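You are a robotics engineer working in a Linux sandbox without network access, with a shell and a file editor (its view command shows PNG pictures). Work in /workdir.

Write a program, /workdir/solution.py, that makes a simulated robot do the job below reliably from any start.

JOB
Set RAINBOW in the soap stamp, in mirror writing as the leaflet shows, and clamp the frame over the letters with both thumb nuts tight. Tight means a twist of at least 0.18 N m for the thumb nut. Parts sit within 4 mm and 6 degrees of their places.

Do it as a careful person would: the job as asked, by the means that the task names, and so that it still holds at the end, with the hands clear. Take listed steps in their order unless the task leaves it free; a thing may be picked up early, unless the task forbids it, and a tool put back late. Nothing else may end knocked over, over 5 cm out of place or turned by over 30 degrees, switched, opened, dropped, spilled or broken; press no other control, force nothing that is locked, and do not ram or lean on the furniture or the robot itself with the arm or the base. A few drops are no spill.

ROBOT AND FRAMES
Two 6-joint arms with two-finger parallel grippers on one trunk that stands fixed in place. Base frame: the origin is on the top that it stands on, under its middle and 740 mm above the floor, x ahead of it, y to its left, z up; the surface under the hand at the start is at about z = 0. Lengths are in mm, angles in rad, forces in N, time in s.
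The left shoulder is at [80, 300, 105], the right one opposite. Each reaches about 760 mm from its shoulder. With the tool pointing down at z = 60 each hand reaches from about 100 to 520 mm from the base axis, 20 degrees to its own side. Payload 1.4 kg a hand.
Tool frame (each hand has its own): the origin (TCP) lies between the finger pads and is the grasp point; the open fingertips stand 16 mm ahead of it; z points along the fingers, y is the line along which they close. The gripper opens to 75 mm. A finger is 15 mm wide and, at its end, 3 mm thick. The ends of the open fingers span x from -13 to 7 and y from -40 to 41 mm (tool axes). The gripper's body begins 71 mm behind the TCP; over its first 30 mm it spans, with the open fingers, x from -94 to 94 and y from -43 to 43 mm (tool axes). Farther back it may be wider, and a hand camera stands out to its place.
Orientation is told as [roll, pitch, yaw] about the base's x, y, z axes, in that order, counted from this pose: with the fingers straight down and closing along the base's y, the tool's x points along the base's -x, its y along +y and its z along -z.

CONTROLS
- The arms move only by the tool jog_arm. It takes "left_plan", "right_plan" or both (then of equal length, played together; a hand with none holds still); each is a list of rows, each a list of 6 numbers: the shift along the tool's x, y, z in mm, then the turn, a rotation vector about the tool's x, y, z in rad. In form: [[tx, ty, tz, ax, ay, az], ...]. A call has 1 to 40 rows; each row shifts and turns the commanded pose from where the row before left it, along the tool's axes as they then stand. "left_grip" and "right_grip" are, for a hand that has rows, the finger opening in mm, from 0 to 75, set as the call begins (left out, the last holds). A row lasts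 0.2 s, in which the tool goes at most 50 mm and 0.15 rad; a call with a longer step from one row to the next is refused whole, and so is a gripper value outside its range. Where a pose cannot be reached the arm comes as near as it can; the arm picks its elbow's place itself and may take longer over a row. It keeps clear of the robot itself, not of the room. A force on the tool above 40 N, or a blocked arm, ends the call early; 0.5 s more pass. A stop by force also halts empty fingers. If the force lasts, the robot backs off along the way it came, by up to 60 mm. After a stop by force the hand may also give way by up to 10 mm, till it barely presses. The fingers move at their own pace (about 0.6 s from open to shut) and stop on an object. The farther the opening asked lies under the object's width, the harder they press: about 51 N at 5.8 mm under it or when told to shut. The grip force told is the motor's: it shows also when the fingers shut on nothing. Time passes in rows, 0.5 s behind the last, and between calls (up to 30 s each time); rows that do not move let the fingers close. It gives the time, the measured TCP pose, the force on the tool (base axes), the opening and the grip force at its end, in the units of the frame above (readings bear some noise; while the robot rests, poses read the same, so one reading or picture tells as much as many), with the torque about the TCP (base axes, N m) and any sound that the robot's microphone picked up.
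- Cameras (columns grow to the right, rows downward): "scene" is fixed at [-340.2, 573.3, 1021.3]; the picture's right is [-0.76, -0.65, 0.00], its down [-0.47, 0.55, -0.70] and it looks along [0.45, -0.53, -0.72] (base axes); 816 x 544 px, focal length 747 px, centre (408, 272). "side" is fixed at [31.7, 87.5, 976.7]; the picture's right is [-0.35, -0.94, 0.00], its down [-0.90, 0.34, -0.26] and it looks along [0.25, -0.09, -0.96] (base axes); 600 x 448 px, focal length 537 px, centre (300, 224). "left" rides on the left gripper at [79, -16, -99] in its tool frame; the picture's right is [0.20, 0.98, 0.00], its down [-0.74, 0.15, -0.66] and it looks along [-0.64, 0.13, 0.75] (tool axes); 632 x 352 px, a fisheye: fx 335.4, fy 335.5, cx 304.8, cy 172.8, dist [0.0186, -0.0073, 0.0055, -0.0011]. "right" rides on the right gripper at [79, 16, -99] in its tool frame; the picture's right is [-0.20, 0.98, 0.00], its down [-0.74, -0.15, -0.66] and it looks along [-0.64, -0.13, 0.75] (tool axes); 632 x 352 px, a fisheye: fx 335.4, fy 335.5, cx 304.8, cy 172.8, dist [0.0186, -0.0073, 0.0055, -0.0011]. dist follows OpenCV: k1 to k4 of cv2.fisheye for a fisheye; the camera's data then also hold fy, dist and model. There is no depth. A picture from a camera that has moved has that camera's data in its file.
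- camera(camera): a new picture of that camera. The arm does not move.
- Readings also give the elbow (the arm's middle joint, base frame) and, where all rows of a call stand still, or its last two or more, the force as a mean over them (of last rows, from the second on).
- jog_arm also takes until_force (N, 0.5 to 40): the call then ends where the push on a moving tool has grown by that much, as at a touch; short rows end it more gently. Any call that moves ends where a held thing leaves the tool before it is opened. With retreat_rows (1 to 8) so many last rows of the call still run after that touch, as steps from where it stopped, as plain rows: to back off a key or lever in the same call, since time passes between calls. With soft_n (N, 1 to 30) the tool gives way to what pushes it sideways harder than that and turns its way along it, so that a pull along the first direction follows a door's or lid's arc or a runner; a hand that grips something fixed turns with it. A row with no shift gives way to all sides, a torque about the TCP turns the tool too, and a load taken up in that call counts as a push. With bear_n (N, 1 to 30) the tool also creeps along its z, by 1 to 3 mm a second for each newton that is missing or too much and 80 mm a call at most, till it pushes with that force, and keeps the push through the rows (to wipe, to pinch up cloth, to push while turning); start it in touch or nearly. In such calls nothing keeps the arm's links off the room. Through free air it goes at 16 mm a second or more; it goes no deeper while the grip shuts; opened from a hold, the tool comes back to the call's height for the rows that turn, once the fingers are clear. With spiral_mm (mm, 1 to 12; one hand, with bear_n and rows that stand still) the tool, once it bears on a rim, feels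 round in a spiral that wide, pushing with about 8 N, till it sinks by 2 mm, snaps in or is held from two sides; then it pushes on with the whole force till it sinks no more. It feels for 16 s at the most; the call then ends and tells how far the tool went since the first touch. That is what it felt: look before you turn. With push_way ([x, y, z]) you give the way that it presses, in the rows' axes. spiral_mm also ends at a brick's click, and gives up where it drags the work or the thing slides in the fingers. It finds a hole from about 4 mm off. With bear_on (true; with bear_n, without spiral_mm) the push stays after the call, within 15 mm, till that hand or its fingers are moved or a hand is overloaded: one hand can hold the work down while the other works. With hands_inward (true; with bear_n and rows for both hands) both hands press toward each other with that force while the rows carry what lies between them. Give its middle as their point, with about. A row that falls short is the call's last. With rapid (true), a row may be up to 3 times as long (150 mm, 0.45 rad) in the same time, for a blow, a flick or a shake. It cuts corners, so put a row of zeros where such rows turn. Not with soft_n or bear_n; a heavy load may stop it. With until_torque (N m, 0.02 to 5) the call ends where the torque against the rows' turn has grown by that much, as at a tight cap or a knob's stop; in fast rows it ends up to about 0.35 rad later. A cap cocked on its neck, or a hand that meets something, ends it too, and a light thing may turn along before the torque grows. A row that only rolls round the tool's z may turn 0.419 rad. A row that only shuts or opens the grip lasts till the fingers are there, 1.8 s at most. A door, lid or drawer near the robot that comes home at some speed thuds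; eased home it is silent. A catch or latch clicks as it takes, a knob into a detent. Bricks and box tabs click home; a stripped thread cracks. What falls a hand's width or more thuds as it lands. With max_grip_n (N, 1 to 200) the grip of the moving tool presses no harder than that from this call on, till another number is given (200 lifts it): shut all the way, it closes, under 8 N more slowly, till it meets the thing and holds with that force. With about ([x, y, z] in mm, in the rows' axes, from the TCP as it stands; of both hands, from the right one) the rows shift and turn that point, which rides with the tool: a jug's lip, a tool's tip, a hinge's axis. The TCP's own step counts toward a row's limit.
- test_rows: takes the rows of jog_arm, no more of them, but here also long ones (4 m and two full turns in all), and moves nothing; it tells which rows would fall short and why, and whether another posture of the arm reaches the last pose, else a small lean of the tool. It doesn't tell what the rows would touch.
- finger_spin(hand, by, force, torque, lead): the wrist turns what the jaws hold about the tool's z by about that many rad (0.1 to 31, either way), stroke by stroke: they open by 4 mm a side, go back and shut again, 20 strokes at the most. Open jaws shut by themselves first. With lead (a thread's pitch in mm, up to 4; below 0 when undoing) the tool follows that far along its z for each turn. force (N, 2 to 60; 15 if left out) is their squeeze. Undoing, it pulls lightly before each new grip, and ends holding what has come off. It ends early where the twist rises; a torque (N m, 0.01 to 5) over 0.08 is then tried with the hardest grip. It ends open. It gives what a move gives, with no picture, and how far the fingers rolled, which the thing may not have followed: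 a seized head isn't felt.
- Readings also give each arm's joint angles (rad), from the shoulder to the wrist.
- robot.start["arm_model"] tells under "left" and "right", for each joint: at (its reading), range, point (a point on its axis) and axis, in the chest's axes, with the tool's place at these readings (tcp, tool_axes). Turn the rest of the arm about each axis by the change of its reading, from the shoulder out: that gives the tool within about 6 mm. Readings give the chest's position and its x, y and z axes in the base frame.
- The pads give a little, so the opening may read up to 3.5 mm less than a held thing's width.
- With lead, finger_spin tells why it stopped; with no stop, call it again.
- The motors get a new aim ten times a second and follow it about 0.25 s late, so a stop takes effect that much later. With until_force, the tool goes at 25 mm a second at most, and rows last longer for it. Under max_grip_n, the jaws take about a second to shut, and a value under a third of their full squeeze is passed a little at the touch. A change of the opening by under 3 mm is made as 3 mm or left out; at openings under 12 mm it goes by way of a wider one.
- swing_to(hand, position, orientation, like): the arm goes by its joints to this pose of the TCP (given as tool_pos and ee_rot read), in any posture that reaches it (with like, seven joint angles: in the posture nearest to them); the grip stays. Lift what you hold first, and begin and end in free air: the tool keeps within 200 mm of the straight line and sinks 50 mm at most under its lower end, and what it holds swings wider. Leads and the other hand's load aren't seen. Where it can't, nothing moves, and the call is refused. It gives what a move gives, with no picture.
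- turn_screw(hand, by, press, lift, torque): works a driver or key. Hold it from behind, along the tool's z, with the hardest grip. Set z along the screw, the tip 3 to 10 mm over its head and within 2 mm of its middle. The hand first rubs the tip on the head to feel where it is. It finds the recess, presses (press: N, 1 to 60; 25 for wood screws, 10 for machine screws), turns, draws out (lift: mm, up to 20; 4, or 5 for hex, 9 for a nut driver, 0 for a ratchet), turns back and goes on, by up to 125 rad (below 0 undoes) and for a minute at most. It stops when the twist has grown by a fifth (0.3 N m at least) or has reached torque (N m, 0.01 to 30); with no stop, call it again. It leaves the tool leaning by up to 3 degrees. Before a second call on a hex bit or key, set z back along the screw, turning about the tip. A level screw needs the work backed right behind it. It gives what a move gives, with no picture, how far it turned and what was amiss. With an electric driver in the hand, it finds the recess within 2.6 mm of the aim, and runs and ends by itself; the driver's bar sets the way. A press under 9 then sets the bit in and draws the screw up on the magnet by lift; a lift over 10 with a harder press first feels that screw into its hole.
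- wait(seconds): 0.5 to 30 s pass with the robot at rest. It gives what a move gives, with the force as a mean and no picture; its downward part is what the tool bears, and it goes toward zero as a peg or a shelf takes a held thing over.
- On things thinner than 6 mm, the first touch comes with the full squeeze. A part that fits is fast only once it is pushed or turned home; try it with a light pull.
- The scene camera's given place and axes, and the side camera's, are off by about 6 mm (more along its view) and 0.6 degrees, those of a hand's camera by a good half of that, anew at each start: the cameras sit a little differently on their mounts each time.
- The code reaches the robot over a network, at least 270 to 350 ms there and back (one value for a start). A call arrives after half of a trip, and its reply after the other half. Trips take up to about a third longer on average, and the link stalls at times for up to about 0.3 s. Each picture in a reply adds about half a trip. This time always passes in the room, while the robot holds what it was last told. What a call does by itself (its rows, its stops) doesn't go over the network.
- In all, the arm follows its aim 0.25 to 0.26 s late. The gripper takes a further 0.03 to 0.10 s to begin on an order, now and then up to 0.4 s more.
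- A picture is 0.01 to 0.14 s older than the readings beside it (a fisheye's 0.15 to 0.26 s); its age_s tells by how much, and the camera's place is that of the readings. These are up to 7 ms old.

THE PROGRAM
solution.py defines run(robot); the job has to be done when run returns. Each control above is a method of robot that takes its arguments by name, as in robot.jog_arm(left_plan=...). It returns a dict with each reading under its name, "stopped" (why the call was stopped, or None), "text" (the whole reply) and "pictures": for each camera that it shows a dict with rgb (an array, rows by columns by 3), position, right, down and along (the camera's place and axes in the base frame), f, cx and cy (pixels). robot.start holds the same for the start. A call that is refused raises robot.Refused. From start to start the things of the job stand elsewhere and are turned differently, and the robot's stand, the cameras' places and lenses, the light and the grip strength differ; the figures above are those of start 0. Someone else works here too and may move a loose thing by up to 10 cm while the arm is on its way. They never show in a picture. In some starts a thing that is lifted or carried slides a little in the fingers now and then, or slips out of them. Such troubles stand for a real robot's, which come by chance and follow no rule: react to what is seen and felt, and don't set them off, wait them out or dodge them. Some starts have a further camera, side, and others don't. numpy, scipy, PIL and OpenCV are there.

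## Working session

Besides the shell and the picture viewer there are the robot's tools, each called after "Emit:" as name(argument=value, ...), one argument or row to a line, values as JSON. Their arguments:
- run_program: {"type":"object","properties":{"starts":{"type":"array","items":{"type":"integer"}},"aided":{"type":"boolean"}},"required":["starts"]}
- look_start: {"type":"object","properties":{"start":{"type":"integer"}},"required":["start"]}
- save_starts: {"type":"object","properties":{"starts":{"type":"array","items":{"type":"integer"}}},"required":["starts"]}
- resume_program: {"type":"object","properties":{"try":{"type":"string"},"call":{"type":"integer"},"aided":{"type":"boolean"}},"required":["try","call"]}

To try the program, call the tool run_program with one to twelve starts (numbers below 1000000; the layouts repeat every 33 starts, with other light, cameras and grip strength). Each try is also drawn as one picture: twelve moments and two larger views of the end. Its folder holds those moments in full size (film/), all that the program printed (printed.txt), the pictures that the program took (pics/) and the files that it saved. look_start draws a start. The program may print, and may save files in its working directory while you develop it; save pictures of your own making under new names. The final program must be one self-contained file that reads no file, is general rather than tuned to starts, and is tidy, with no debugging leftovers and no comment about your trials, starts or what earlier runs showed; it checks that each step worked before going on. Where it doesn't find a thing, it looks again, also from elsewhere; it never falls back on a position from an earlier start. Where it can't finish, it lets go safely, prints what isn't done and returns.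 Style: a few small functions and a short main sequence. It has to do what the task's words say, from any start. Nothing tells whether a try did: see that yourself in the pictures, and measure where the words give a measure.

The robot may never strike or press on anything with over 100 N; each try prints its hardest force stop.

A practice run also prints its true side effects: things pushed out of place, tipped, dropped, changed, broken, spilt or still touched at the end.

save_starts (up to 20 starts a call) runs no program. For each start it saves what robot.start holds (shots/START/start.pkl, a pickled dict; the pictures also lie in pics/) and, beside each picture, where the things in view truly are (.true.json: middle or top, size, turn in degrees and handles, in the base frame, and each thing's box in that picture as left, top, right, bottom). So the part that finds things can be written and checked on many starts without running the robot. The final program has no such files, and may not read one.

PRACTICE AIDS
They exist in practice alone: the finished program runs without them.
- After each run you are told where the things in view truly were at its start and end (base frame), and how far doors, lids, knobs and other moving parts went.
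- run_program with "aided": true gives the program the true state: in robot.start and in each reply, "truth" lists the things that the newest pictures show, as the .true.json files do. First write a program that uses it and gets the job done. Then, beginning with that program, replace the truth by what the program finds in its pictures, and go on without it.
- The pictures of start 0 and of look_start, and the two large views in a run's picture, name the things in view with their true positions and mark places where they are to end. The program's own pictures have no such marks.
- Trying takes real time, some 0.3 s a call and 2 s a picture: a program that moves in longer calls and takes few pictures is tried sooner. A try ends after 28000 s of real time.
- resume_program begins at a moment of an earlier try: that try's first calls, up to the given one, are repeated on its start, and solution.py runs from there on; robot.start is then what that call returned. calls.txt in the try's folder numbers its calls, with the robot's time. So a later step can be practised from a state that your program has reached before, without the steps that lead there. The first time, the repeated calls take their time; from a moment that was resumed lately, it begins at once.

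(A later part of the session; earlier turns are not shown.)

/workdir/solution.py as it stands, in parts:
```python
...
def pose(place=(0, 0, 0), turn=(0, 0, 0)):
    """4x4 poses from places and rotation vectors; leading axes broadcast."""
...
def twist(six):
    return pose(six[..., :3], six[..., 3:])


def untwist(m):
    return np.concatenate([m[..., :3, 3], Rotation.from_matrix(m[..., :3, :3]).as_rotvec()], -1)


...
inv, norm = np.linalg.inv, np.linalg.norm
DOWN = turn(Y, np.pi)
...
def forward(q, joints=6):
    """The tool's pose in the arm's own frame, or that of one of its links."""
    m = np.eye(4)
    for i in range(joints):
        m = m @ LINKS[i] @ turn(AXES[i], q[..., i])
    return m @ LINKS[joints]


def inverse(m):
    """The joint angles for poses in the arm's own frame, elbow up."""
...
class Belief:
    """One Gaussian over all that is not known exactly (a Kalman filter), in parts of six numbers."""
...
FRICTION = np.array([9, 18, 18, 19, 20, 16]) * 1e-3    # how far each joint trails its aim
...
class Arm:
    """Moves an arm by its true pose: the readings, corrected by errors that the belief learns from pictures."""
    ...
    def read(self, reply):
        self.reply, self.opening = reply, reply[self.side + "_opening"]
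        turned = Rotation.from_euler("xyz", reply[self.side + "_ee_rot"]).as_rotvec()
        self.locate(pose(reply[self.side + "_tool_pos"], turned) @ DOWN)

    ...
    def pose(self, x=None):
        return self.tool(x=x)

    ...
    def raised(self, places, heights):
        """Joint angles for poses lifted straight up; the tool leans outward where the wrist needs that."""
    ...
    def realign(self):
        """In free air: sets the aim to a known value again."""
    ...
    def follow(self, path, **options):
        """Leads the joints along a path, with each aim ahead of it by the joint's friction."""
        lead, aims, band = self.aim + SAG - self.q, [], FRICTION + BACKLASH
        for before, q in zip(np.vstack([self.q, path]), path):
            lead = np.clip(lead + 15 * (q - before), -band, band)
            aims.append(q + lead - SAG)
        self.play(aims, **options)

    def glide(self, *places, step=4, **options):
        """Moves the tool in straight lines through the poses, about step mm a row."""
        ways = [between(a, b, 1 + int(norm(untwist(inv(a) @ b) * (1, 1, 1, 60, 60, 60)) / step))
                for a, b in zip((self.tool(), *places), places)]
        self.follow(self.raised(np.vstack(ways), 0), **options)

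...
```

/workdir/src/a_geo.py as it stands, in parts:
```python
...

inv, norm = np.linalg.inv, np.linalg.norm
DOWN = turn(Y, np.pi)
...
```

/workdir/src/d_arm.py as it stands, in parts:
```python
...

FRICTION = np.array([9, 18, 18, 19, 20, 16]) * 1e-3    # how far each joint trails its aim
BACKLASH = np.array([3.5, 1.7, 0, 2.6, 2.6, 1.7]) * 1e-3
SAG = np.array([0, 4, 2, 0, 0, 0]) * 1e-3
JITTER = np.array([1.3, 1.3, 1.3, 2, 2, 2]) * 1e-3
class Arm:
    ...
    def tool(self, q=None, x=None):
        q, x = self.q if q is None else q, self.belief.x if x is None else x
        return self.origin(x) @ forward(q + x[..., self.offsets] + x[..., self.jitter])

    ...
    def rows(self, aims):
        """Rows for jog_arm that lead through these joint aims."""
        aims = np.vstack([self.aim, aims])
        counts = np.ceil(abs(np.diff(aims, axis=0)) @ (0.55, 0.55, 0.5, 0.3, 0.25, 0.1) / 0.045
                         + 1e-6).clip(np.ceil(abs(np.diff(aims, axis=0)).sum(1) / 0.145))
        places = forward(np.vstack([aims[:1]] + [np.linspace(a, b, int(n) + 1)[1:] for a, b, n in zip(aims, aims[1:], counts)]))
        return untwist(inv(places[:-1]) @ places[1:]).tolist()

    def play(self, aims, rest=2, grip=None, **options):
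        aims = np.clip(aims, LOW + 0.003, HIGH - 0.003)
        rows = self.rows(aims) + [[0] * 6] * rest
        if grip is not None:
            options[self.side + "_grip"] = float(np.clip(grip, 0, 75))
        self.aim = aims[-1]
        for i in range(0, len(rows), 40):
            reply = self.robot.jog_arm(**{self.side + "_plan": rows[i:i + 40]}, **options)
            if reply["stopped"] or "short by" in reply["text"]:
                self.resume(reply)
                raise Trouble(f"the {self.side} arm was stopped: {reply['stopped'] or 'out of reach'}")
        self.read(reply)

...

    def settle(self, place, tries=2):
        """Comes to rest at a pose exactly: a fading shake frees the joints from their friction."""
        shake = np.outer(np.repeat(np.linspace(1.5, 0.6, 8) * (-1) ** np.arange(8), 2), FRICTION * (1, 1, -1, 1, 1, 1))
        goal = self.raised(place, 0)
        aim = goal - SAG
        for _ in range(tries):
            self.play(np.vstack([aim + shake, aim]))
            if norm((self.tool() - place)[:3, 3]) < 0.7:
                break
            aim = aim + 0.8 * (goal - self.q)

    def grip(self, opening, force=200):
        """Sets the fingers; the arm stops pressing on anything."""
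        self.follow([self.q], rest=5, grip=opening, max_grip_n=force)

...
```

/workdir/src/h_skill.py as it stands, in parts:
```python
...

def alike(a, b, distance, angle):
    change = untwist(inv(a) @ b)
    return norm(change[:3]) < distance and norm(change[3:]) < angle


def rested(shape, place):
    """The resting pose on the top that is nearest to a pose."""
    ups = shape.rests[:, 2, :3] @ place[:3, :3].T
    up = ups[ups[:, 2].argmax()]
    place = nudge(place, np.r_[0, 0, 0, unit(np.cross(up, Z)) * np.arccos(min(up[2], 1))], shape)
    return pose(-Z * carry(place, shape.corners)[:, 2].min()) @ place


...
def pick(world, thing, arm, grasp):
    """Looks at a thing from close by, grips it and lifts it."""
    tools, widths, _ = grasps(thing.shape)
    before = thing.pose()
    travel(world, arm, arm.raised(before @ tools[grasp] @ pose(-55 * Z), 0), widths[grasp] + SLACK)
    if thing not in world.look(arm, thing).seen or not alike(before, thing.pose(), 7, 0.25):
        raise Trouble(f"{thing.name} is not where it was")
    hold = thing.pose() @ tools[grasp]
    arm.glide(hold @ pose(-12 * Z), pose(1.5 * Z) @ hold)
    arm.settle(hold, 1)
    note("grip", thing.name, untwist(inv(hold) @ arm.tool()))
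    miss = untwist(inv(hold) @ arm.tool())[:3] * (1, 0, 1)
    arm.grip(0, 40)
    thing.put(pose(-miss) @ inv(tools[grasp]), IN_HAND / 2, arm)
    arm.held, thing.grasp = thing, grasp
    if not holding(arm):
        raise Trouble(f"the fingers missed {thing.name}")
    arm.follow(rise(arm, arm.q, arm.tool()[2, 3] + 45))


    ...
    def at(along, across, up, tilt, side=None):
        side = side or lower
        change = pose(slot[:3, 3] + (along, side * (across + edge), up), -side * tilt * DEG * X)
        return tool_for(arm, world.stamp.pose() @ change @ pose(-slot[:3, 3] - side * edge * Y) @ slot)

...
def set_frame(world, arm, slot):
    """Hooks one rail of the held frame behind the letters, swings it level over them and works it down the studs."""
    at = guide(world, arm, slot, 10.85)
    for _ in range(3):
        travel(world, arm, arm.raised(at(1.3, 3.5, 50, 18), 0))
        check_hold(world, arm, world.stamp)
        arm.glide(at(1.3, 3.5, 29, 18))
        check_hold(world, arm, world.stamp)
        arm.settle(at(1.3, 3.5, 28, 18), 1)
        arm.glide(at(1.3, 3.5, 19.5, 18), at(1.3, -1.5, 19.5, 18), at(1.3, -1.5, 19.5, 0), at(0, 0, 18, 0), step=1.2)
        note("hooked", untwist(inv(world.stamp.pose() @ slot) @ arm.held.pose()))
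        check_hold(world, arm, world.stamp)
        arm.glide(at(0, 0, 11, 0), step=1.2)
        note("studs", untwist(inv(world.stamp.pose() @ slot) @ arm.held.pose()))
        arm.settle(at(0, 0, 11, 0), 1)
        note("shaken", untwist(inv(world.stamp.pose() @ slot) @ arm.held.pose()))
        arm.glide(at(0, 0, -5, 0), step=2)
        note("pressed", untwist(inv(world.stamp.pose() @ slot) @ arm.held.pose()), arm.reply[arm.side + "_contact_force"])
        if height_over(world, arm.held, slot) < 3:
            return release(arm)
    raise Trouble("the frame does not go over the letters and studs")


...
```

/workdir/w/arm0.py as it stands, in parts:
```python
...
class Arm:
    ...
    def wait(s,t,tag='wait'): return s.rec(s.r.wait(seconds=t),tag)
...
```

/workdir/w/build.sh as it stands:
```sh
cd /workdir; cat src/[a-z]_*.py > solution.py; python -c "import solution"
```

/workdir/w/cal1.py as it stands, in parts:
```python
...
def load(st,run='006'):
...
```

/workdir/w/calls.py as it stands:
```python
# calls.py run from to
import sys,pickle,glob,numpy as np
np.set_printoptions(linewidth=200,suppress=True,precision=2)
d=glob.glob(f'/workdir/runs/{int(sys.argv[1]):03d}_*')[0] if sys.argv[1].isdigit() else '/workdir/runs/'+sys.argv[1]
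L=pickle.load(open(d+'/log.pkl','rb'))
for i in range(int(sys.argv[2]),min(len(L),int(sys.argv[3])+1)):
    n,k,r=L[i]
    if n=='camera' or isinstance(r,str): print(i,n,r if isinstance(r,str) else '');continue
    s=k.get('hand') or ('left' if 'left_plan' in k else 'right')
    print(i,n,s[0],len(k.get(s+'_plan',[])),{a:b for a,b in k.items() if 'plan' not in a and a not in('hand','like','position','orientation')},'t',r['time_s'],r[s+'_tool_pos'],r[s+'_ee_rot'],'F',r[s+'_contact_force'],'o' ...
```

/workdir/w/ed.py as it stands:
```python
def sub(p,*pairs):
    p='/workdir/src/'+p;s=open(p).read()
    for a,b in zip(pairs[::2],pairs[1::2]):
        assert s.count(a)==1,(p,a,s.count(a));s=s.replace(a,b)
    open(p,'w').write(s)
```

```bash
cd /workdir; sh w/build.sh; cd w; export OMP_NUM_THREADS=1; cat > fit1.py <<'EOF'
import sys,pickle,glob;sys.path.insert(0,'/workdir')
from solution import *
np.set_printoptions(precision=1)
d=glob.glob(f'/workdir/runs/{int(sys.argv[1]):03d}_*')[0];side=sys.argv[2]
P=[p for p in pickle.load(open(d+'/plays.pkl','rb')) if p[1]==side]
rows=[];b=[];tag=[]
for c,s,q0,a0,A,q,F,k,t in P[2:]:
    if 'grip' in k and len(A)<3 or forward(q)[2,3]+105<55 and len(A)>30: continue
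    A=np.vstack([a0,A]);aim=A[-1]
    J=np.array([(inverse(twist(e*1e-4)@forward(aim))-aim)/1e-4 for e in np.eye(6)]).T
    d=A[-1]-A[max(0,len(A)-4)];mono=np.all(np.diff(A[-4:],axis=0)*d>=0,0)
    for j in range(6):
        if len(A)==18 or abs(d[j])>.04 and mono[j]:
            sg=0 if len(A)==18 else np.sign(d[j])
            rows.append(np.r_[J[j],-sg*np.eye(6)[j],np.eye(6)[j]*(j in(1,2,3))]);b.append(q[j]-aim[j]);tag.append((c,j,sg))
A=np.array(rows);b=np.array(b);J=np.array(tag)[:,1]
for name,cols in (('no T',slice(6,None)),('T',slice(0,None))):
    x=np.linalg.lstsq(A[:,cols],b,rcond=None)[0];r=b-A[:,cols]@x
    print(name,len(b),'rms',np.array([r[J==j].std()*1e3 for j in range(6)]),'fric',x[-12:-6]*1e3,'sag',x[-6:]*1e3,'T',x[:3],x[3:6]*1e3)
EOF
python fit1.py 13 right;python fit1.py 13 left; python calls.py 13 1 4; python - <<'EOF'
import pickle
L=pickle.load(open('/workdir/runs/013_start0/log.pkl','rb'))
for i in range(1,7):
    if L[i][0]=='swing_to': print(L[i][1],L[i][2]['text'][:200],[ (k,v) for k,v in L[i][2].items() if L[i][1]['hand'] in k and k[-3:] in('pos','rot')])
EOF
```

```text
no T 141 rms [3.2 4.7 5.4 4.2 2.  2.7] fric [12.1 15.5 18.7 19.9 -0.  17.3] sag [-0.   1.8  7.6 -7.2  0.   0. ] T [0. 0. 0.] [19.9 -0.  17.3]
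T 141 rms [2.7 4.3 5.1 4.2 1.  2.7] fric [10.2 15.8 18.8 20.   0.  16.9] sag [ 0.  -1.4  6.7 -6.5  0.   0. ] T [ 0.5 -0.4 -0. ] [-4.8 -0.  -3. ]
no T 28 rms [4.8 1.2 1.8 0.  nan 2.8] fric [ 8.7 17.4 19.6 25.9  0.  14.8] sag [ 0.  -0.7  2.   1.2  0.   0. ] T [0. 0. 0.] [25.9  0.  14.8]
T 28 rms [2.6 0.9 0.6 0.  nan 2.1] fric [ 7.7 20.  10.2 17.   0.  15.3] sag [ -0.   -2.3 -26.8   9.8   0.    0. ] T [-5.1  2.  -3.1] [ 7.7 27.1 -2.4]
1 jog_arm l 3 {} t 1.5 [399.3, 292.0, 115.0] [-0.024, -0.002, 0.007] F [-0.3, -0.1, 0.5] o 74.9 0.0 
2 swing_to l 0 {} t 2.5 [399.3, 291.8, 115.0] [-0.024, -0.002, 0.007] F [-0.2, 0.7, -0.2] o 74.9 0.1 
3 jog_arm l 40 {} t 11.6 [352.8, 396.3, 151.6] [-0.002, -0.724, 0.317] F [3.0, 0.9, 2.5] o 74.9 0.1 
4 jog_arm l 27 {} t 17.8 [305.8, 438.8, 155.4] [0.026, -1.156, 0.489] F [1.4, 1.1, 1.9] o 74.9 0.0 
{'hand': 'left', 'position': [399.56589077606293, 291.8524645992728, 115.09708888091174], 'orientation': [-0.02444193156364903, -0.003576362294975155, 0.006891791875456988], 'like': [np.float64(0.009884792238292783), np.float64(0.432509344876212), 0, np.float64(1.33577494403838), np.float64(1.369322394342409), np.float64(1.546417831623987), np.float64(0.01678146373990363)]} time_s: 2.5
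left_tool_pos: [399.3, 291.8, 115.0]
left_ee_rot: [-0.024, -0.002, 0.007]
left_contact_force: [-0.2, 0.7, -0.2]
left_ft_torque: [-0.01, 0.03, 0.0]
left_opening: 74.9
left_grasp_force: 0.1
 [('left_tool_pos', [399.3, 291.8, 115.0]), ('left_ee_rot', [-0.024, -0.002, 0.007])]
{'hand': 'right', 'position': [399.2789070217961, -291.03730417073496, 121.86364392610557], 'orientation': [0.020996487849751826, 0.010211326894485007, -0.008768491911342354], 'like': [np.float64(0.013174616552462458), np.float64(0.4470973832978114), 0, np.float64(1.2902020581155047), np.float64(1.4140413438788466), np.float64(1.5495808475055817), np.float64(0.021946903993633946)]} time_s: 20.2
left_tool_pos: [305.8, 438.8, 155.1]
left_ee_rot: [0.026, -1.156, 0.489]
left_contact_force: [0.3, 1.3, 0.8]
left_ft_torque: [-0.06, 0.06, -0.05]
left_opening: 74.9
left_grasp_force: 0.0
 [('right_tool_pos', [399.3, -291.0, 121.9]), ('right_ee_rot', [0.021, 0.01, -0.007])]
numpy/_core/_methods.py:222: RuntimeWarning: Degrees of freedom <= 0 for slice
  ret = _var(a, axis=axis, dtype=dtype, out=out, ddof=ddof,
numpy/_core/_methods.py:180: RuntimeWarning: invalid value encountered in divide
  arrmean = um.true_divide(arrmean, div, out=arrmean,
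numpy/_core/_methods.py:214: RuntimeWarning: invalid value encountered in scalar divide
  ret = ret.dtype.type(ret / rcount)
```

```bash
cd /workdir; python - <<'EOF'
import pickle,numpy as np
np.set_printoptions(linewidth=220,suppress=True,precision=0)
for r in ('014_start0','014_start10'):
    E,G=pickle.load(open(f'runs/{r}/E.pkl','rb'));G=np.array(G).reshape(8,5,-1)
    print(r)
    for t in range(8):
        print(' | '.join(' '.join('%3.0f'%v for v in E[k][t][:6]) for k in E),' G:',' | '.join(' '.join('%3.0f'%v for v in g[:6]) for g in G[t][1:4]))
EOF
```

```text
014_start0
 -2   2  -1  -1  -0  -1 |  -1   1   5 -10  -1  -4 |  -2   2   3 -10   3  -3 |  -3   9   1  -8   6  -2 |  -1   6   4 -12   4  -3  G:  -1  -2   0  -5   1  -3 |  -1  -2   1  -7  -1  -1 |   0  -1   2  -8  -4   0
 -6   2   2  -6   3  -3 |  -2   2  11 -14   0  -5 |  -5   3   9 -13   3  -1 |  -2   2   3  -9   7   1 |  -5  -3   4 -11  -2  -3  G:   2  -6   3  -7   1  -2 |  -1  -5   3  -8  -0   2 |  -0  -0   1  -5   1  -2
 -4   0   2  -7  -1  -2 |  -3   8  -1  -4   3  -2 |  -3   5  -1  -6   1  -2 |  -3   7  -4  -4  -2   0 |  -4   5  -5  -4  -4  -3  G:  -1   0   5  -4   2  -1 |   1   8  -3  -6  -2  -2 |   1   8  -9   1  -3  -1
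 -4   3  -4  -0   1  -0 |  -4  -1   3  -7  -1  -2 |  -3   6  -4  -1  -4  -6 |  -1  -0  -5  -4   1   1 |  -3  -1   0 -10  -4  -1  G:  -1  -1   1  -7  -4  -2 |   0  -1   1  -5   0  -1 |   1  -3  -6  -3   2  -2
 -2   4  -3 -10  -6  -3 |  -4   6  -1  -8  -5  -5 |  -5   8  -5  -4  -2  -6 |  -6  11  -9   2   3  -0 |  -3  10  -9   0  -4  -9  G:  -0  -0  -3  -4  -1  -2 |  -1  -2  -2  -4  -1  -3 |  -0   2  -8   1   0  -4
 -5   2  -0  -4  -5  -7 |  -5   3  -1  -2   0  -6 |  -8   2  -5   1  -2  -6 |  -7   1  -2  -2   2  -1 |  -5  -2  -1  -2   1  -6  G:  -1   4   2   1   2  -6 |  -3  -0  -0  -4  -2  -1 |  -2  -1  -2  -3   1   1
 -8   4  -7  -0  -6  -6 |  -3   2  -6   4  -0  -4 |  -4   3  -7   3  -3  -2 |  -5   8  -9   4   0   2 |  -3   2  -5   4  -1  -7  G:  -3  -1 -10   6   1   2 |  -2  -1 -10   4  -0   1 |   1  -4  -8   4  -1   3
 -1  -1  -5   6   2  -5 |  -2  -2  -7   8   0  -3 |  -4   2  -8   9   1  -3 |  -3   4 -11  10  -0   5 |  -4   4 -10  12   1  -5  G:  -2  -3  -9   8  -1   1 |  -1  -5  -6   3  -3   1 |   0  -4 -10   6  -2   2
014_start10
 -2   2   1   2  -1   1 |   5   6   2   1   3   2 |   1   9  -3   5  -0  -4 |   4   5   2   2   6   6 |   3  -2   1  -4   4   1  G:  -2   3  -4   2   2   1 |   1  -2  -3   1  -6   1 |  11  -5  -2   5   3   5
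  3   2   3  -2  -1   1 |   1  -1   1  -3  -0  -0 |   2   1  -5   7  -1   3 |   1   5  -9   9   6   5 |   3   2   1   0   3   2  G:   2  -5   4  -2  -1   0 |   6  -3  -3   7  -1   2 |   3  -2  -8   6   3   1
  2   7  -4  -1   3   0 |  -0   7   1  -3  -0  -2 |   5   3   1  -4   1   9 |   1   4  -3  -0   1   1 |   0   5  -3  -1   1  -2  G:   1   3  -4  -1  -6   0 |   3   2   4  -4  -0   5 |  -2   1   4  -7  -4  -0
  2  -4   0  -4  -1   6 |   3   7   7  -2   2   5 |   4  -1   4   2   2   2 |   1  -0   6  -6   3   0 |   0   1   8 -10  -0   1  G:   1  -7   8 -10  -2  -3 |   1  -3   5  -4   0   3 |   1  -5  14  -8  -0  -0
  5   1   7  -8   2   8 |   5   7   3  -6   2   5 |   3   6   4  -7  -1   3 |   5   5   5  -6  10   5 |   3  -1  10 -12   1   3  G:   9  -1   8  -7  -2   3 |   3  -0   3  -6  -2   3 |   2  -5   8  -6  -1   3
 -3   6  -2  -5   0   5 |  -1   3   4  -4   0   5 |  -1   2  -5  -6   1   5 |   3   2  -0   2  -3   3 |   7   2   7  -3   4  10  G:   6   3  12 -13   1   2 |   6  -0   6  -2   1   9 |   5  -2  -5   3  -3   2
  7   7   1  -0  -0   9 |   4   6  -2   7   4   4 |   6   7  -4   8   2   8 |  10   4   3   3   5   6 |   6   2   5  -1   2   6  G:   3   4  -2   6   2   7 |  -3  -1   2  -0  -3   2 |   2   1   5   1  -4   3
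  4   6  -1   3   3   8 |   9   6   2   1   2  10 |   7   5  -5   6   1   8 |   3   5   1  -2  -0   5 |   8  -1   1   2  -0   5  G:   9   4  -1   6  -2   4 |   3   1  -1   1  -2   5 |  -1  -3   6  -6  -1   3
```

```bash
cd /workdir; cat > w/p2.py <<'EOF'
def run(robot):
    b=Belief();a=Arm(robot,'right',b);rng=np.random.default_rng(0);a.realign()
    S=FRICTION*(1,1,-1,1,1,1);out=open('out.txt','w')
    def raw(C,rest=2):
        P=forward(np.vstack([a.aim,C]));rows=untwist(inv(P[:-1])@P[1:]).tolist()+[[0]*6]*rest
        for i in range(0,len(rows),40): r=robot.jog_arm(right_plan=rows[i:i+40])
        a.aim=C[-1];a.read(r)
    def sh(hi,lo,n,rep): return np.outer(np.repeat(np.linspace(hi,lo,n)*(-1)**np.arange(n),rep),S)
    f=lambda v:' '.join('%3.0f'%x for x in v*1e3)
    Ms=[pose(p,Z*y)@DOWN for p,y in (((217,-140,75),1.57),((330,0,75),1.),((150,30,75),.3))]
    for t in range(5):
        for M in Ms:
            q=a.raised(M,0);a.follow(np.linspace(a.q,a.raised(M,45),14)[1:]);a.glide(M);txt=f(a.q-q)
            for sg in (1,-1):
                raw(np.vstack([q+sg*sh(1.5,.1,12,2),q]));txt+=' | '+f(a.q-q)
            a.read(robot.wait(seconds=8));txt+=' w '+f(a.q-q)
            if t>=3:
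                a.realign()
                for sg in (1,-1):
                    raw(np.vstack([q+sg*sh(1.5,.1,12,2),q]));txt+=' R '+f(a.q-q)
            print(txt,file=out)
        print(file=out)
    out.close()
EOF
cat src/[a-z]_*.py w/p2.py > solution.py
```

```text
(no output)
```

Emit:
run_program(
  starts=[0],
  aided=true,
)

```text
start 0: the program ran to its end; ended at 574 s after 98 calls; force stops 0; side effects: none; picture: runs/015_start0/film.png
truly, at the start (base frame, mm): red letter block middle [395.0, -165.0, 15.0], turned 26.0 degrees; orange letter block middle [330.0, 1.0, 15.0], turned -125.0 degrees; yellow letter block middle [261.0, 106.0, 15.0], turned 154.0 degrees; green letter block middle [150.0, 113.0, 15.0], turned -136.0 degrees; teal letter block middle [381.0, -101.0, 15.0], turned 165.0 degrees; blue letter block middle [76.0, -103.0, 15.0], turned 0.0 degrees; purple letter block middle [217.0, 20.0, 15.0], turned 8.0 degrees; clamp frame middle [292.0, -329.0, 4.0], turned -5.0 degrees; thumb nut middle [306.0, 121.0, 6.0], turned 64.0 degrees; thumb nut middle [146.0, -212.0, 6.0], turned 5.0 degrees; red soap arch middle [298.0, -442.0, 27.0], turned -86.0 degrees; letter rack middle [315.0, -140.0, 6.0], turned -90.0 degrees; stamp leaflet middle [552.0, -106.0, 133.0], turned -93.0 degrees; soap stamp body middle [217.0, -140.0, 20.0], turned -90.0 degrees; green soap arch middle [213.0, -458.0, 17.0], turned -94.0 degrees; yellow soap arch middle [355.0, -600.0, 20.0], turned -93.0 degrees
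truly, at the end (base frame, mm): red letter block middle [395.0, -165.0, 15.0], turned 26.0 degrees; orange letter block middle [330.0, 1.0, 15.0], turned -125.0 degrees; yellow letter block middle [261.0, 106.0, 15.0], turned 154.0 degrees; green letter block middle [150.0, 113.0, 15.0], turned -136.0 degrees; teal letter block middle [381.0, -101.0, 15.0], turned 165.0 degrees; blue letter block middle [76.0, -103.0, 15.0], turned 0.0 degrees; purple letter block middle [217.0, 20.0, 15.0], turned 8.0 degrees; clamp frame middle [292.0, -329.0, 4.0], turned -5.0 degrees; thumb nut middle [306.0, 121.0, 6.0], turned 64.0 degrees; thumb nut middle [146.0, -212.0, 6.0], turned 5.0 degrees; soap stamp body middle [217.0, -140.0, 20.0], turned -90.0 degrees; letter rack middle [315.0, -140.0, 6.0], turned -90.0 degrees; stamp leaflet middle [552.0, -106.0, 133.0], turned -93.0 degrees
```

```bash
cd /workdir; cat runs/015*/out.txt
```

```text
  2   2  -2   1  -1   0 |  -1   8   3  -1   2  -2 |  -1   6   3   1  -2  -4 w   1   4   4  -0   0  -3
 -2 -13  15  -7  -2   2 |   0  -1  10  -5  -0  -2 |  -2  -1   4  -1  -1  -4 w  -2   1   1   1  -1  -4
  1  -6   3  -2   0  -0 |   0  -2   6  -3   2  -2 |  -3  -2   6  -1   0  -5 w  -3  -3   7  -4  -0  -5

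 -0  -9  11  -5   3  -2 |  -1  -2  10  -4   6  -3 |  -4   1  10  -5   0  -7 w  -4   1   9  -4   0  -7
 -0 -27  24 -16   0  -1 |  -2  -4  14  -5   1  -7 |  -2  -4  13  -4  -0  -8 w  -2  -5  14  -5  -0  -7
  1 -13  11  -5  -1  -4 |  -3  -5  15  -7   2  -5 |  -2  -5  19 -10   4  -7 w  -2  -4  17  -8   4  -7

 -5 -10   9  -3   2  -9 |  -8   1   9  -1   2 -11 |  -8  -0   7   2  -3 -13 w  -8  -0   6   2  -3 -13
 -3 -26  30 -22   1  -4 |  -5 -15  20 -13   0  -6 |  -5 -15  22 -12   1  -9 w  -5 -14  20 -11   1  -9
 -2 -14  15  -6   1  -3 |  -8 -10  23 -10  -1  -8 |  -7 -10  21  -8  -1  -9 w  -6  -8  20  -8  -1  -8

 -5  -6  10  -2   3  -7 | -10  -8  15  -4   2 -11 | -11  -6  14  -2   0 -13 w -12  -7  14  -3  -0 -13 R   1   4   2   2   3   2 R  -1   6   2   1  -2  -2
 -0 -14  14  -7   2   3 |   0  -7   4  -2   1   0 |  -2  -4   5   2  -4  -2 w  -2  -6   7  -2  -4  -2 R   0  -5  11  -6  -1   0 R  -2  -5   5  -5  -4  -1
  1  -5  10 -10   2   1 |  -1   3  11  -9   2  -0 |   0   3  10  -7  -0  -2 w  -1   2  10  -7  -2  -3 R   0   3   4  -2   0   3 R   0   2   4  -1  -0   0

  1  -3  -0   0   1  -7 |  -0   0   3   2   2   1 |  -1   1   6  -3  -3  -5 w  -1   2   5  -2  -3  -5 R   3   8  -1   4   2   1 R   0   9  -0   3  -1  -1
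 -1 -10   8  -5   2   3 |  -0  -3  10  -6  -1  -0 |  -2  -1   9  -3  -3  -1 w  -2  -0   7  -2  -3  -1 R   1  -1  -2   3   1   3 R  -1  -2   9  -2  -0  -4
 -0  -5  -7   6   2   5 |  -1   0   6  -4   2   1 |   2  -1  13  -8   2   2 w   1  -1  11  -8  -0   1 R   0   0   8  -4  -0   2 R  -1   2   6  -1  -1  -0
```

```bash
cd /workdir; sh w/build.sh; cd w; export OMP_NUM_THREADS=1; cat > fit2.py <<'EOF'
import sys,pickle,glob;sys.path.insert(0,'/workdir')
from solution import *
np.set_printoptions(precision=1)
d=glob.glob(f'/workdir/runs/{int(sys.argv[1]):03d}_*')[0];side='right'
P={p[0]:p for p in pickle.load(open(d+'/plays.pkl','rb')) if p[1]==side}
L=pickle.load(open(d+'/log.pkl','rb'));base=pose((60,-300,105))
def sim(f):
    out={};M=None
    for i,(n,k,r) in enumerate(L):
        if n=='swing_to' and k['hand']==side: M=pose(k['position'],Rotation.from_euler('xyz',k['orientation']).as_rotvec())@DOWN
        if n=='jog_arm' and side+'_plan' in k and M is not None:
            for row in k[side+'_plan']: M=M@f(np.array(row,float))
            out[i]=inverse(inv(base)@M)
    return out
def score(name,f):
    aims=sim(f);rows=[];b=[];J=[];C=[]
    for c,aim in aims.items():
        if c not in P: continue
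        c,s,q0,a0,A,q,F,k,t=P[c]
        if 'grip' in k and len(A)<3 or forward(q)[2,3]+105<55 and len(A)>30: continue
        A=np.vstack([a0,A]);dd=A[-1]-A[max(0,len(A)-4)];mono=np.all(np.diff(A[-4:],axis=0)*dd>=0,0)
        for j in range(6):
            if len(A)==18 or abs(dd[j])>.04 and mono[j]:
                sg=0 if len(A)==18 else np.sign(dd[j])
                rows.append(np.r_[-sg*np.eye(6)[j],np.eye(6)[j]*(j in(1,2,3))]);b.append(q[j]-aim[j]);J.append(j);C.append(c)
    A=np.array(rows);b=np.array(b);J=np.array(J);x=np.linalg.lstsq(A,b,rcond=None)[0];r=b-A@x
    print(name,'rms',np.array([r[J==j].std()*1e3 for j in range(6)]),'fric',x[:6]*1e3,'sag',x[6:]*1e3)
    return np.array(C),J,r
if __name__=='__main__':
  C,J,r=score('exact',twist)
  for dt,dr in ((0,9),(1,9),(2,9),(9,2),(9,3),(9,4),(1,3),(1,4),(2,3),(2,4)): score(f'round {dt} {dr}',lambda w:twist(np.r_[w[:3].round(dt),w[3:].round(dr)]))
  score('turn first',lambda w:pose(turn=w[3:])@pose(w[:3]))
  for j in range(6): print(j,' '.join(f'{c}:{v*1e3:.0f}' for c,v in zip(C[J==j],r[J==j])))
EOF
python fit2.py 13
```

```text
exact rms [3.8 4.7 5.4 4.2 2.  2.7] fric [11.2 15.5 18.7 19.9 -0.  17.1] sag [-0.   1.8  7.6 -7.2  0.   0. ]
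round 0 9 rms [22.4 49.6 78.2 38.1  1.3 21.4] fric [17.4 40.9 22.  43.1 -0.  17.7] sag [ -0.  -75.2  80.8  11.9   0.    0. ]
round 1 9 rms [2.9 4.2 3.7 3.3 1.9 2.3] fric [10.7 15.3 19.2 21.1 -0.  16.9] sag [ 0.   0.5  2.8 -1.2  0.   0. ]
round 2 9 rms [3.9 4.6 5.2 4.1 2.  2.8] fric [11.2 15.4 18.8 19.8 -0.  17.1] sag [-0.   1.7  7.1 -6.7  0.   0. ]
round 9 2 rms [ 88.6 150.2 219.  176.  178.2  87.3] fric [ 39.1  48.8 -59.  -64.5   0.   44.6] sag [   0.    -0.9 -250.9  146.5    0.     0. ]
round 9 3 rms [ 5.1 13.5 19.4 13.3  7.   5.8] fric [12.7 27.2 19.4 19.1 -0.  17.8] sag [ -0.  -13.2  20.   -8.1   0.    0. ]
round 9 4 rms [3.5 4.7 6.5 4.2 1.4 3.1] fric [11.5 16.  18.4 20.  -0.  17.1] sag [-0.   2.   6.8 -5.3  0.   0. ]
round 1 3 rms [ 5.9 12.5 15.1 11.3  7.   4.8] fric [12.2 27.  20.  20.3 -0.  17.6] sag [ -0.  -14.5  15.3  -2.2   0.    0. ]
round 1 4 rms [2.8 3.9 3.8 3.3 1.3 2.4] fric [11.  15.8 18.9 21.2 -0.  16.9] sag [0.  0.8 2.  0.7 0.  0. ]
round 2 3 rms [ 5.1 13.3 19.1 13.2  7.   5.9] fric [12.6 27.1 19.5 19.  -0.  17.7] sag [ -0.  -13.2  19.5  -7.7   0.    0. ]
round 2 4 rms [3.5 4.6 6.2 4.1 1.4 3.1] fric [11.4 15.9 18.5 19.9 -0.  17. ] sag [-0.   2.   6.3 -4.9  0.   0. ]
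turn first rms [ 46.4  69.9 139.9  50.4   1.6  53.1] fric [-17.2  19.7 102.9  50.8  -0.    6.2] sag [ -0.  -96.4 205.7 -85.2   0.    0. ]
0 7:6 11:0 15:-3 19:0 21:-4 25:4 27:-0 59:-4 62:-2 78:-0 87:-1 119:-7 128:-7 160:-8
1 15:0 27:-7 30:-8 59:-7 62:2 65:-1 75:-7 78:8 87:3 91:-1 97:5 103:5 119:6 128:-2 132:7 138:2 144:1 160:-0 164:-3 170:-5 176:1
2 15:-10 27:1 30:-5 59:-6 62:-5 64:-5 65:-1 72:0 75:-10 78:2 81:-1 84:-7 87:-7 89:5 91:-0 97:-6 103:-3 110:6 114:-1 119:2 122:0 123:3 125:-5 128:-3 130:4 132:-2 138:-3 144:-2 151:8 155:4 160:-0 162:5 164:8 170:6 176:2 183:12 187:11
3 30:15 59:8 62:4 64:5 72:-3 78:-4 81:1 87:8 89:-5 91:-1 93:1 97:3 99:-2 103:2 105:-0 110:-5 114:1 119:-6 122:0 123:-1 125:3 128:-3 130:-5 132:-3 134:1 138:3 140:3 144:-2 146:-6 151:-2 155:0 160:2 162:0 164:-3 166:3 170:-2 172:-3 176:1 178:-1 183:-6 187:-4
4 62:2 78:1 87:1 119:-1 128:-4 160:-1
5 7:3 9:1 11:-2 13:-2 15:0 17:-1 19:-2 21:-3 23:-0 25:6 27:1 59:-1 62:3 65:1 75:4 78:-0 82:-2 84:-1 87:0 119:1 123:-2 125:-4 128:-6 160:-6
```

```bash
cd /workdir/w; python - <<'EOF'
from ed import sub
sub('d_arm.py','''        """Rows for jog_arm that lead through these joint aims."""''','''        """Rows for jog_arm that lead through these joint aims. Each makes up for the rounding of the one before."""''',
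'''        return untwist(inv(places[:-1]) @ places[1:]).tolist()
''','''        rows, sent = [], places[0]
        for place in places[1:]:
            rows.append([round(float(value), 1 if i < 3 else 4) for i, value in enumerate(untwist(inv(sent) @ place))])
            sent = sent @ twist(np.array(rows[-1]))
        self.aim = inverse(sent)
        return rows
''','''        self.aim = aims[-1]
''','')
EOF
cat > p2.py <<'EOF'
def run(robot):
    np.set_printoptions(linewidth=200,suppress=True,precision=0)
    b=Belief();a=Arm(robot,'right',b);rng=np.random.default_rng(0);a.realign()
    S=FRICTION*(1,1,-1,1,1,1)
    def sh(hi,lo,n,rep): return np.outer(np.repeat(np.linspace(hi,lo,n)*(-1)**np.arange(n),rep),S)
    V=dict(cur=lambda g:a.play(np.vstack([g+sh(1.5,.6,8,2),g])),short=lambda g:a.play(np.vstack([g+sh(1.4,.7,6,1),g])),
           zero=lambda g:a.play(np.vstack([g+sh(1.4,.3,10,1),g])),fix=lambda g:a.follow([g+SAG]))
    E={k:[] for k in V};G=[]
    for t in range(10):
        M=pose((rng.uniform(150,380),rng.uniform(-150,60),75),Z*rng.uniform(0,1.5))@DOWN
        for k,f in V.items():
            a.follow(np.linspace(a.q,a.raised(M,45),12)[1:]);a.glide(M)
            q=a.raised(M,0);e0=(a.tool()-M)[:3,3];G.append(np.r_[(a.q-q)*1e3,e0*10])
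            f(q-SAG);E[k].append(np.r_[(a.q-q)*1e3,(a.tool()-M)[:3,3]*10])
    for k in E: print(k,'mean',np.mean(E[k],0),'sd',np.std(E[k],0),'max',np.abs(E[k]).max(0))
    print('glide','mean',np.mean(G,0),'sd',np.std(G,0),'max',np.abs(G).max(0))
    pickle.dump((E,G),open('E.pkl','wb'))
EOF
cd ..; cat src/[a-z]_*.py w/p2.py > solution.py
```

```text
(no output)
```

Emit:
run_program(
  starts=[0,10],
  aided=true,
)

```text
start 0: the program ran to its end; ended at 477 s after 121 calls; force stops 0; side effects: none; picture: runs/016_start0/film.png
truly, at the start (base frame, mm): red letter block middle [395.0, -165.0, 15.0], turned 26.0 degrees; orange letter block middle [330.0, 1.0, 15.0], turned -125.0 degrees; yellow letter block middle [261.0, 106.0, 15.0], turned 154.0 degrees; green letter block middle [150.0, 113.0, 15.0], turned -136.0 degrees; teal letter block middle [381.0, -101.0, 15.0], turned 165.0 degrees; blue letter block middle [76.0, -103.0, 15.0], turned 0.0 degrees; purple letter block middle [217.0, 20.0, 15.0], turned 8.0 degrees; clamp frame middle [292.0, -329.0, 4.0], turned -5.0 degrees; thumb nut middle [306.0, 121.0, 6.0], turned 64.0 degrees; thumb nut middle [146.0, -212.0, 6.0], turned 5.0 degrees; red soap arch middle [298.0, -442.0, 27.0], turned -86.0 degrees; letter rack middle [315.0, -140.0, 6.0], turned -90.0 degrees; stamp leaflet middle [552.0, -106.0, 133.0], turned -93.0 degrees; soap stamp body middle [217.0, -140.0, 20.0], turned -90.0 degrees; green soap arch middle [213.0, -458.0, 17.0], turned -94.0 degrees; yellow soap arch middle [355.0, -600.0, 20.0], turned -93.0 degrees
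truly, at the end (base frame, mm): red letter block middle [395.0, -165.0, 15.0], turned 26.0 degrees; orange letter block middle [330.0, 1.0, 15.0], turned -125.0 degrees; yellow letter block middle [261.0, 106.0, 15.0], turned 154.0 degrees; green letter block middle [150.0, 113.0, 15.0], turned -136.0 degrees; teal letter block middle [381.0, -101.0, 15.0], turned 165.0 degrees; blue letter block middle [76.0, -103.0, 15.0], turned 0.0 degrees; purple letter block middle [217.0, 20.0, 15.0], turned 8.0 degrees; clamp frame middle [292.0, -329.0, 4.0], turned -5.0 degrees; thumb nut middle [306.0, 121.0, 6.0], turned 64.0 degrees; thumb nut middle [146.0, -212.0, 6.0], turned 5.0 degrees; letter rack middle [315.0, -140.0, 6.0], turned -90.0 degrees; stamp leaflet middle [552.0, -106.0, 133.0], turned -93.0 degrees; soap stamp body middle [217.0, -140.0, 20.0], turned -90.0 degrees; red soap arch middle [298.0, -442.0, 27.0], turned -86.0 degrees
cur mean [-0. -1. -2.  3. -2.  2. -3.  1. 11.] sd [ 2.  6.  3.  3.  2.  1.  4.  6. 23.] max [ 3. 11.  7.  8.  4.  4.  8. 10. 51.]
short mean [-0. -2. -1.  1. -0.  3. -0.  0. 10.] sd [ 1.  5.  3.  4.  2.  2.  4.  3. 20.] max [ 2.  9.  6.  8.  4.  5.  7.  6. 47.]
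zero mean [-1. -2. -2.  2. -1.  1.  1. -1. 12.] sd [ 1.  5.  4.  4.  2.  2.  4.  6. 19.] max [ 4. 12. 11. 10.  4.  4.  6. 11. 51.]
fix mean [ 0. -3. -3.  3. -1. -0. -1.  1. 18.] sd [ 1.  4.  4.  3.  2.  3.  3.  4. 21.] max [ 2.  7. 10.  8.  3.  6.  6.  7. 55.]
glide mean [ 0. -5. -2.  1. -1.  1.  0.  4. 24.] sd [ 2.  6.  5.  4.  2.  2.  5.  5. 25.] max [ 5. 19. 12. 10.  5.  8. 11. 14. 73.]

start 10: the program ran to its end; ended at 475 s after 121 calls; force stops 0; side effects: none; picture: runs/016_start10/film.png
truly, at the start (base frame, mm): red letter block middle [367.0, 99.0, 15.0], turned 170.0 degrees; orange letter block middle [381.0, -264.0, 15.0], turned -123.0 degrees; yellow letter block middle [83.0, 146.0, 15.0], turned 173.0 degrees; green letter block middle [386.0, -108.0, 15.0], turned -72.0 degrees; teal letter block middle [155.0, -110.0, 15.0], turned 76.0 degrees; blue letter block middle [418.0, 135.0, 15.0], turned -173.0 degrees; purple letter block middle [250.0, 141.0, 15.0], turned -125.0 degrees; clamp frame middle [290.0, -212.0, 4.0], turned 0.0 degrees; thumb nut middle [382.0, 8.0, 6.0], turned -34.0 degrees; thumb nut middle [151.0, 257.0, 6.0], turned -10.0 degrees; red soap arch middle [298.0, -342.0, 27.0], turned -86.0 degrees; green soap arch middle [213.0, -358.0, 17.0], turned -94.0 degrees; yellow soap arch middle [355.0, -500.0, 20.0], turned -93.0 degrees; rainbow leaflet middle [529.0, -500.0, 133.0], turned -90.0 degrees; rainbow mould middle [240.0, -500.0, 20.0], turned -90.0 degrees; letter rack middle [315.0, -40.0, 6.0], turned -90.0 degrees
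truly, at the end (base frame, mm): red letter block middle [367.0, 99.0, 15.0], turned 170.0 degrees; orange letter block middle [381.0, -264.0, 15.0], turned -123.0 degrees; yellow letter block middle [83.0, 146.0, 15.0], turned 173.0 degrees; green letter block middle [386.0, -108.0, 15.0], turned -72.0 degrees; teal letter block middle [155.0, -110.0, 15.0], turned 76.0 degrees; blue letter block middle [418.0, 135.0, 15.0], turned -173.0 degrees; purple letter block middle [250.0, 141.0, 15.0], turned -125.0 degrees; clamp frame middle [290.0, -212.0, 4.0], turned 0.0 degrees; thumb nut middle [382.0, 8.0, 6.0], turned -34.0 degrees; thumb nut middle [151.0, 257.0, 6.0], turned -10.0 degrees; letter rack middle [315.0, -40.0, 6.0], turned -90.0 degrees; stamp leaflet middle [553.0, -19.0, 133.0], turned -93.0 degrees; soap stamp body middle [217.0, -40.0, 20.0], turned -90.0 degrees; red soap arch middle [298.0, -342.0, 27.0], turned -86.0 degrees; green soap arch middle [213.0, -358.0, 17.0], turned -94.0 degrees
cur mean [-2.  3. -1. -1. -2.  4.  8.  2. -7.] sd [ 2.  4.  6. 12.  2.  2. 16. 15. 12.] max [ 5. 11. 13. 25.  4.  7. 40. 32. 27.]
short mean [-1. -2.  2. -3.  0.  2.  6.  2.  1.] sd [ 2.  4.  4. 12.  2.  2. 17. 18. 16.] max [ 4. 11.  8. 27.  4.  7. 46. 38. 36.]
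zero mean [-1. -1.  0. -3. -0.  3.  6.  3.  2.] sd [ 2.  5.  7. 13.  1.  2. 22. 17. 13.] max [ 6. 10. 18. 28.  2.  5. 62. 48. 28.]
fix mean [-3. -2.  1. -5.  0.  1. 15.  0.  3.] sd [ 3.  4.  6.  9.  2.  2. 19. 25. 21.] max [ 6.  9. 10. 23.  4.  4. 53. 54. 52.]
glide mean [ 1. -4.  0. -4. -1.  1.  5. 11. 15.] sd [ 4.  5.  6. 12.  2.  3. 26. 25. 24.] max [13. 23. 22. 30.  5.  6. 71. 77. 77.]
```

```bash
cd /workdir; python - <<'EOF'
import pickle,numpy as np
np.set_printoptions(linewidth=220,suppress=True,precision=0)
rng=np.random.default_rng(0);P=[(rng.uniform(150,380),rng.uniform(-150,60),rng.uniform(0,1.5)) for i in range(10)]
for r in ('016_start0','016_start10'):
    E,G=pickle.load(open(f'runs/{r}/E.pkl','rb'));G=np.array(G).reshape(10,4,-1)
    print(r)
    for t in range(10):
        print('%3.0f %4.0f %.1f '%P[t],' | '.join(' '.join('%3.0f'%v for v in E[k][t][:6]) for k in E),' G:',' | '.join(' '.join('%3.0f'%v for v in g[:6]) for g in G[t][1:3]))
EOF
```

```text
016_start0
297  -93 0.1   -0  -3   0   1  -4   0 |  -0  -1  -4   4   0   1 |  -1  -6  -0  -2  -4   3 |   0  -4   0   1  -1  -1  G:   1  -1  -8   5   3   3 |  -2  -7  -0  -0  -5  -4
154   21 1.4   -2  -1  -2   1  -0   0 |  -1  -3   2  -2  -0   5 |   1  -4   1   2  -0   2 |   1  -6   0   1   0   2  G:   1  -3  -2   0  -3  -1 |   2  -5  -2   1  -0   1
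290    3 0.8    3   7   2  -3   2   0 |   0   8   4  -5  -4   5 |  -0   6   1  -2   2  -2 |  -0   7   1  -2   2   5  G:  -3   5   7  -7  -3   4 |  -0   5   2  -4  -1  -0
365   21 0.0   -3 -11   2   2  -1   1 |  -1  -2  -1   3  -2  -1 |  -1 -12   0   3   2   2 |  -1  -7 -10   5  -3  -4  G:   2 -19   7  -7  -0  -1 |   0 -11  -6   3   2   1
347 -143 1.1   -1   1  -0   2  -3   2 |  -1  -8   1  -3   1   1 |   1  -3  -2  -0  -0   4 |   2  -7   2  -1   2  -6  G:  -2 -10   2  -2  -2  -1 |   1  -9   1  -3  -1   3
190   31 0.8   -1  -3  -7   5  -4   2 |  -2  -2  -1   2  -2   1 |   1  -2  -2   5  -0  -0 |   0  -3   0   2   1  -0  G:   0  -3  -2   1  -0   1 |   1  -2  -0   1  -1  -1
219  -61 0.0    1  -1   1  -1  -3   4 |   2  -2  -4   4   4   5 |   0   3   1  -0  -2   1 |   0   0  -6   7   1   0  G:  -0  -3  -4   4   3   2 |   1  -7   1  -2  -0   1
179   -9 1.0   -1   2  -5   5  -2   2 |   2   2  -6   8   2   4 |  -2   1 -11  10  -3   1 |  -0  -4  -4   2  -1   0  G:   1  -6  -3   3  -1   2 |  -1  -2 -10   7  -1   2
292  -69 1.5    2   6  -5   6   1   2 |   1  -2   1  -1  -1   3 |  -0  -3  -3   3   1  -0 |   0  -2  -5   5  -3   1  G:   3  -3   1  -3   1   2 |  -0  -3  -3   2  -2  -2
376   -6 1.0   -3  -9  -5   8  -3   4 |  -0  -9  -5   4   2   2 |  -4   3  -5   5  -2  -1 |  -0  -7  -6   8  -2  -1  G:   1 -18   9  -4  -0  -0 |  -1 -12  -2   3  -5  -1
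016_start10
297  -93 0.1   -1   5  -1   1   2   3 |  -2  -1   1  -3  -1   2 |  -1   2  -7   5   0   2 |  -4  -3  10  -8  -3  -0  G:  -2  -2  -3  -1  -3   1 |   4   2  -7   5  -1  -3
154   21 1.4   -3  -0  -4   0  -2   3 |   1  -2   2   0   0  -0 |   1  -5   7  -4  -1   4 |  -6  -5  -4  -3   1   3  G:   2  -3  -2  -2   3  -1 |   2  -5   7  -4   1   3
290    3 0.8   -5   3   6  -1  -4   1 |  -3   6   7  -3  -1   3 |   1   5   5  -1   2  -1 |  -6   6   5  -1  -3   3  G:   3   5  13  -6   3   1 |  -2   5  -3  -1  -1  -3
365   21 0.0   -3  -2   7 -25  -1   6 |  -1 -11   5 -27  -2  -1 |  -2 -10  18 -28  -1   4 |   0  -9  -8 -23  -1   4  G:   1 -11  -5 -26  -2  -4 |   4 -23   7 -26  -1   6
347 -143 1.1   -3   2   3   0  -1   4 |   1  -4   3   6   4  -1 |  -1  -5   1   6  -0   5 |  -4  -3   5  -1   3  -1  G:  -0  -6   2   4  -1  -1 |   2  -6   4   1  -0  -0
190   31 0.8   -1   1  -0   5  -4   6 |  -4  -2   4  -1  -1   2 |  -2   0  -1   2  -0   4 |   1  -1   2   2  -1   0  G:  -1  -1   5   0  -3  -1 |   1  -1  -5   2  -0   3
219  -61 0.0   -4   3  -4   5  -4   6 |  -3  -1  -1   6   3   7 |  -6   0  -1   4  -0   5 |  -3  -3   5  -1   1   3  G:  -6  -4  -2   7  -2   3 |  -7  -2  -0   4   4   4
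179   -9 1.0   -2  11 -13  12  -2   3 |   2   1  -3   5   2   4 |   3   4  -5   6   0   3 |  -6  -0  -0   4  -2   2  G:   0  -4  -2   3  -1   1 |   4  -2  -3   5  -3   3
292  -69 1.5   -0   8  -9  13   1   7 |   2  -1  -4   5   2   4 |   0   5  -5  10   0   5 |  -6  -3   4  -2   2   0  G:  -1  -5   8  -1  -1  -1 |   1  -6   4   3  -0   3
376   -6 1.0   -1   3   3 -24  -0   6 |   1  -3   8 -24  -0   3 |  -3  -4  -8 -25  -1   0 |   2   2  -7 -20   4  -1  G:   3  -6 -11 -27  -3   2 |  -0  -9  -1 -25  -5  -0
```

```bash
cd /workdir/w; python - <<'EOF'
from ed import sub
s=open('/workdir/src/d_arm.py').read()
a=s.index('    def settle');b=s.index('    def grip')
sub('d_arm.py',s[a:b],'''    def settle(self, place):
        """In free air: corrects each joint's aim, by way of its friction, until the tool rests at a pose."""
        goal, band = self.raised(place, 0), FRICTION + BACKLASH
        for _ in range(3):
            miss, lead = goal - self.q, self.aim + SAG - self.q
            if alike(self.tool(), self.tool(goal), 0.8, 0.008):
                break
            lead = np.sign(miss) * np.maximum(np.sign(miss) * lead, 0.9 * band)
            self.play([np.where(abs(miss) > 0.0015, self.q + 0.8 * miss + lead - SAG, self.aim)])

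''','SAG = np.array([0, 4, 2, 0, 0, 0])','SAG = np.array([0, 2, 1, 0, 0, 0])','[9, 18, 18, 19, 20, 16]','[9, 19, 18, 19, 20, 16]')
s=open('/workdir/src/h_skill.py').read()
a=s.index('def alike');b=s.index('def rested')
sub('h_skill.py',s[a:b],'','arm.settle(hold, 1)','arm.settle(hold)','arm.settle(at(1.3, 3.5, 28, 18), 1)','arm.settle(at(1.3, 3.5, 28, 18))','arm.settle(at(0, 0, 11, 0), 1)','arm.glide(*[at(r * np.cos(a), r * np.sin(a), 11, 0) for r, a in zip(np.linspace(2.5, 0, 20), np.arange(20))], step=2)')
sub('a_geo.py','''inv, norm =''',s[a:b]+'inv, norm =')
EOF
cat > p2.py <<'EOF'
def run(robot):
    np.set_printoptions(linewidth=200,suppress=True,precision=0)
    b=Belief();a=Arm(robot,'right',b);rng=np.random.default_rng(0);a.realign()
    E=[];G=[];n=0
    for t in range(24):
        M=pose((rng.uniform(150,350),rng.uniform(-150,40),60),Z*rng.uniform(0,1.5))@DOWN
        a.follow(np.linspace(a.q,a.raised(M,45),14)[1:]);a.glide(M)
        q=a.raised(M,0);G.append(np.r_[(a.q-q)*1e3,(a.tool()-M)[:3,3]*10])
        a.settle(M);E.append(np.r_[(a.q-q)*1e3,(a.tool()-M)[:3,3]*10])
    for k,E in (('glide',G),('settle',E)): print(k,'mean',np.mean(E,0),'sd',np.std(E,0),'max',np.abs(E).max(0))
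EOF
cd ..; cat src/[a-z]_*.py w/p2.py > solution.py
```

```text
(no output)
```

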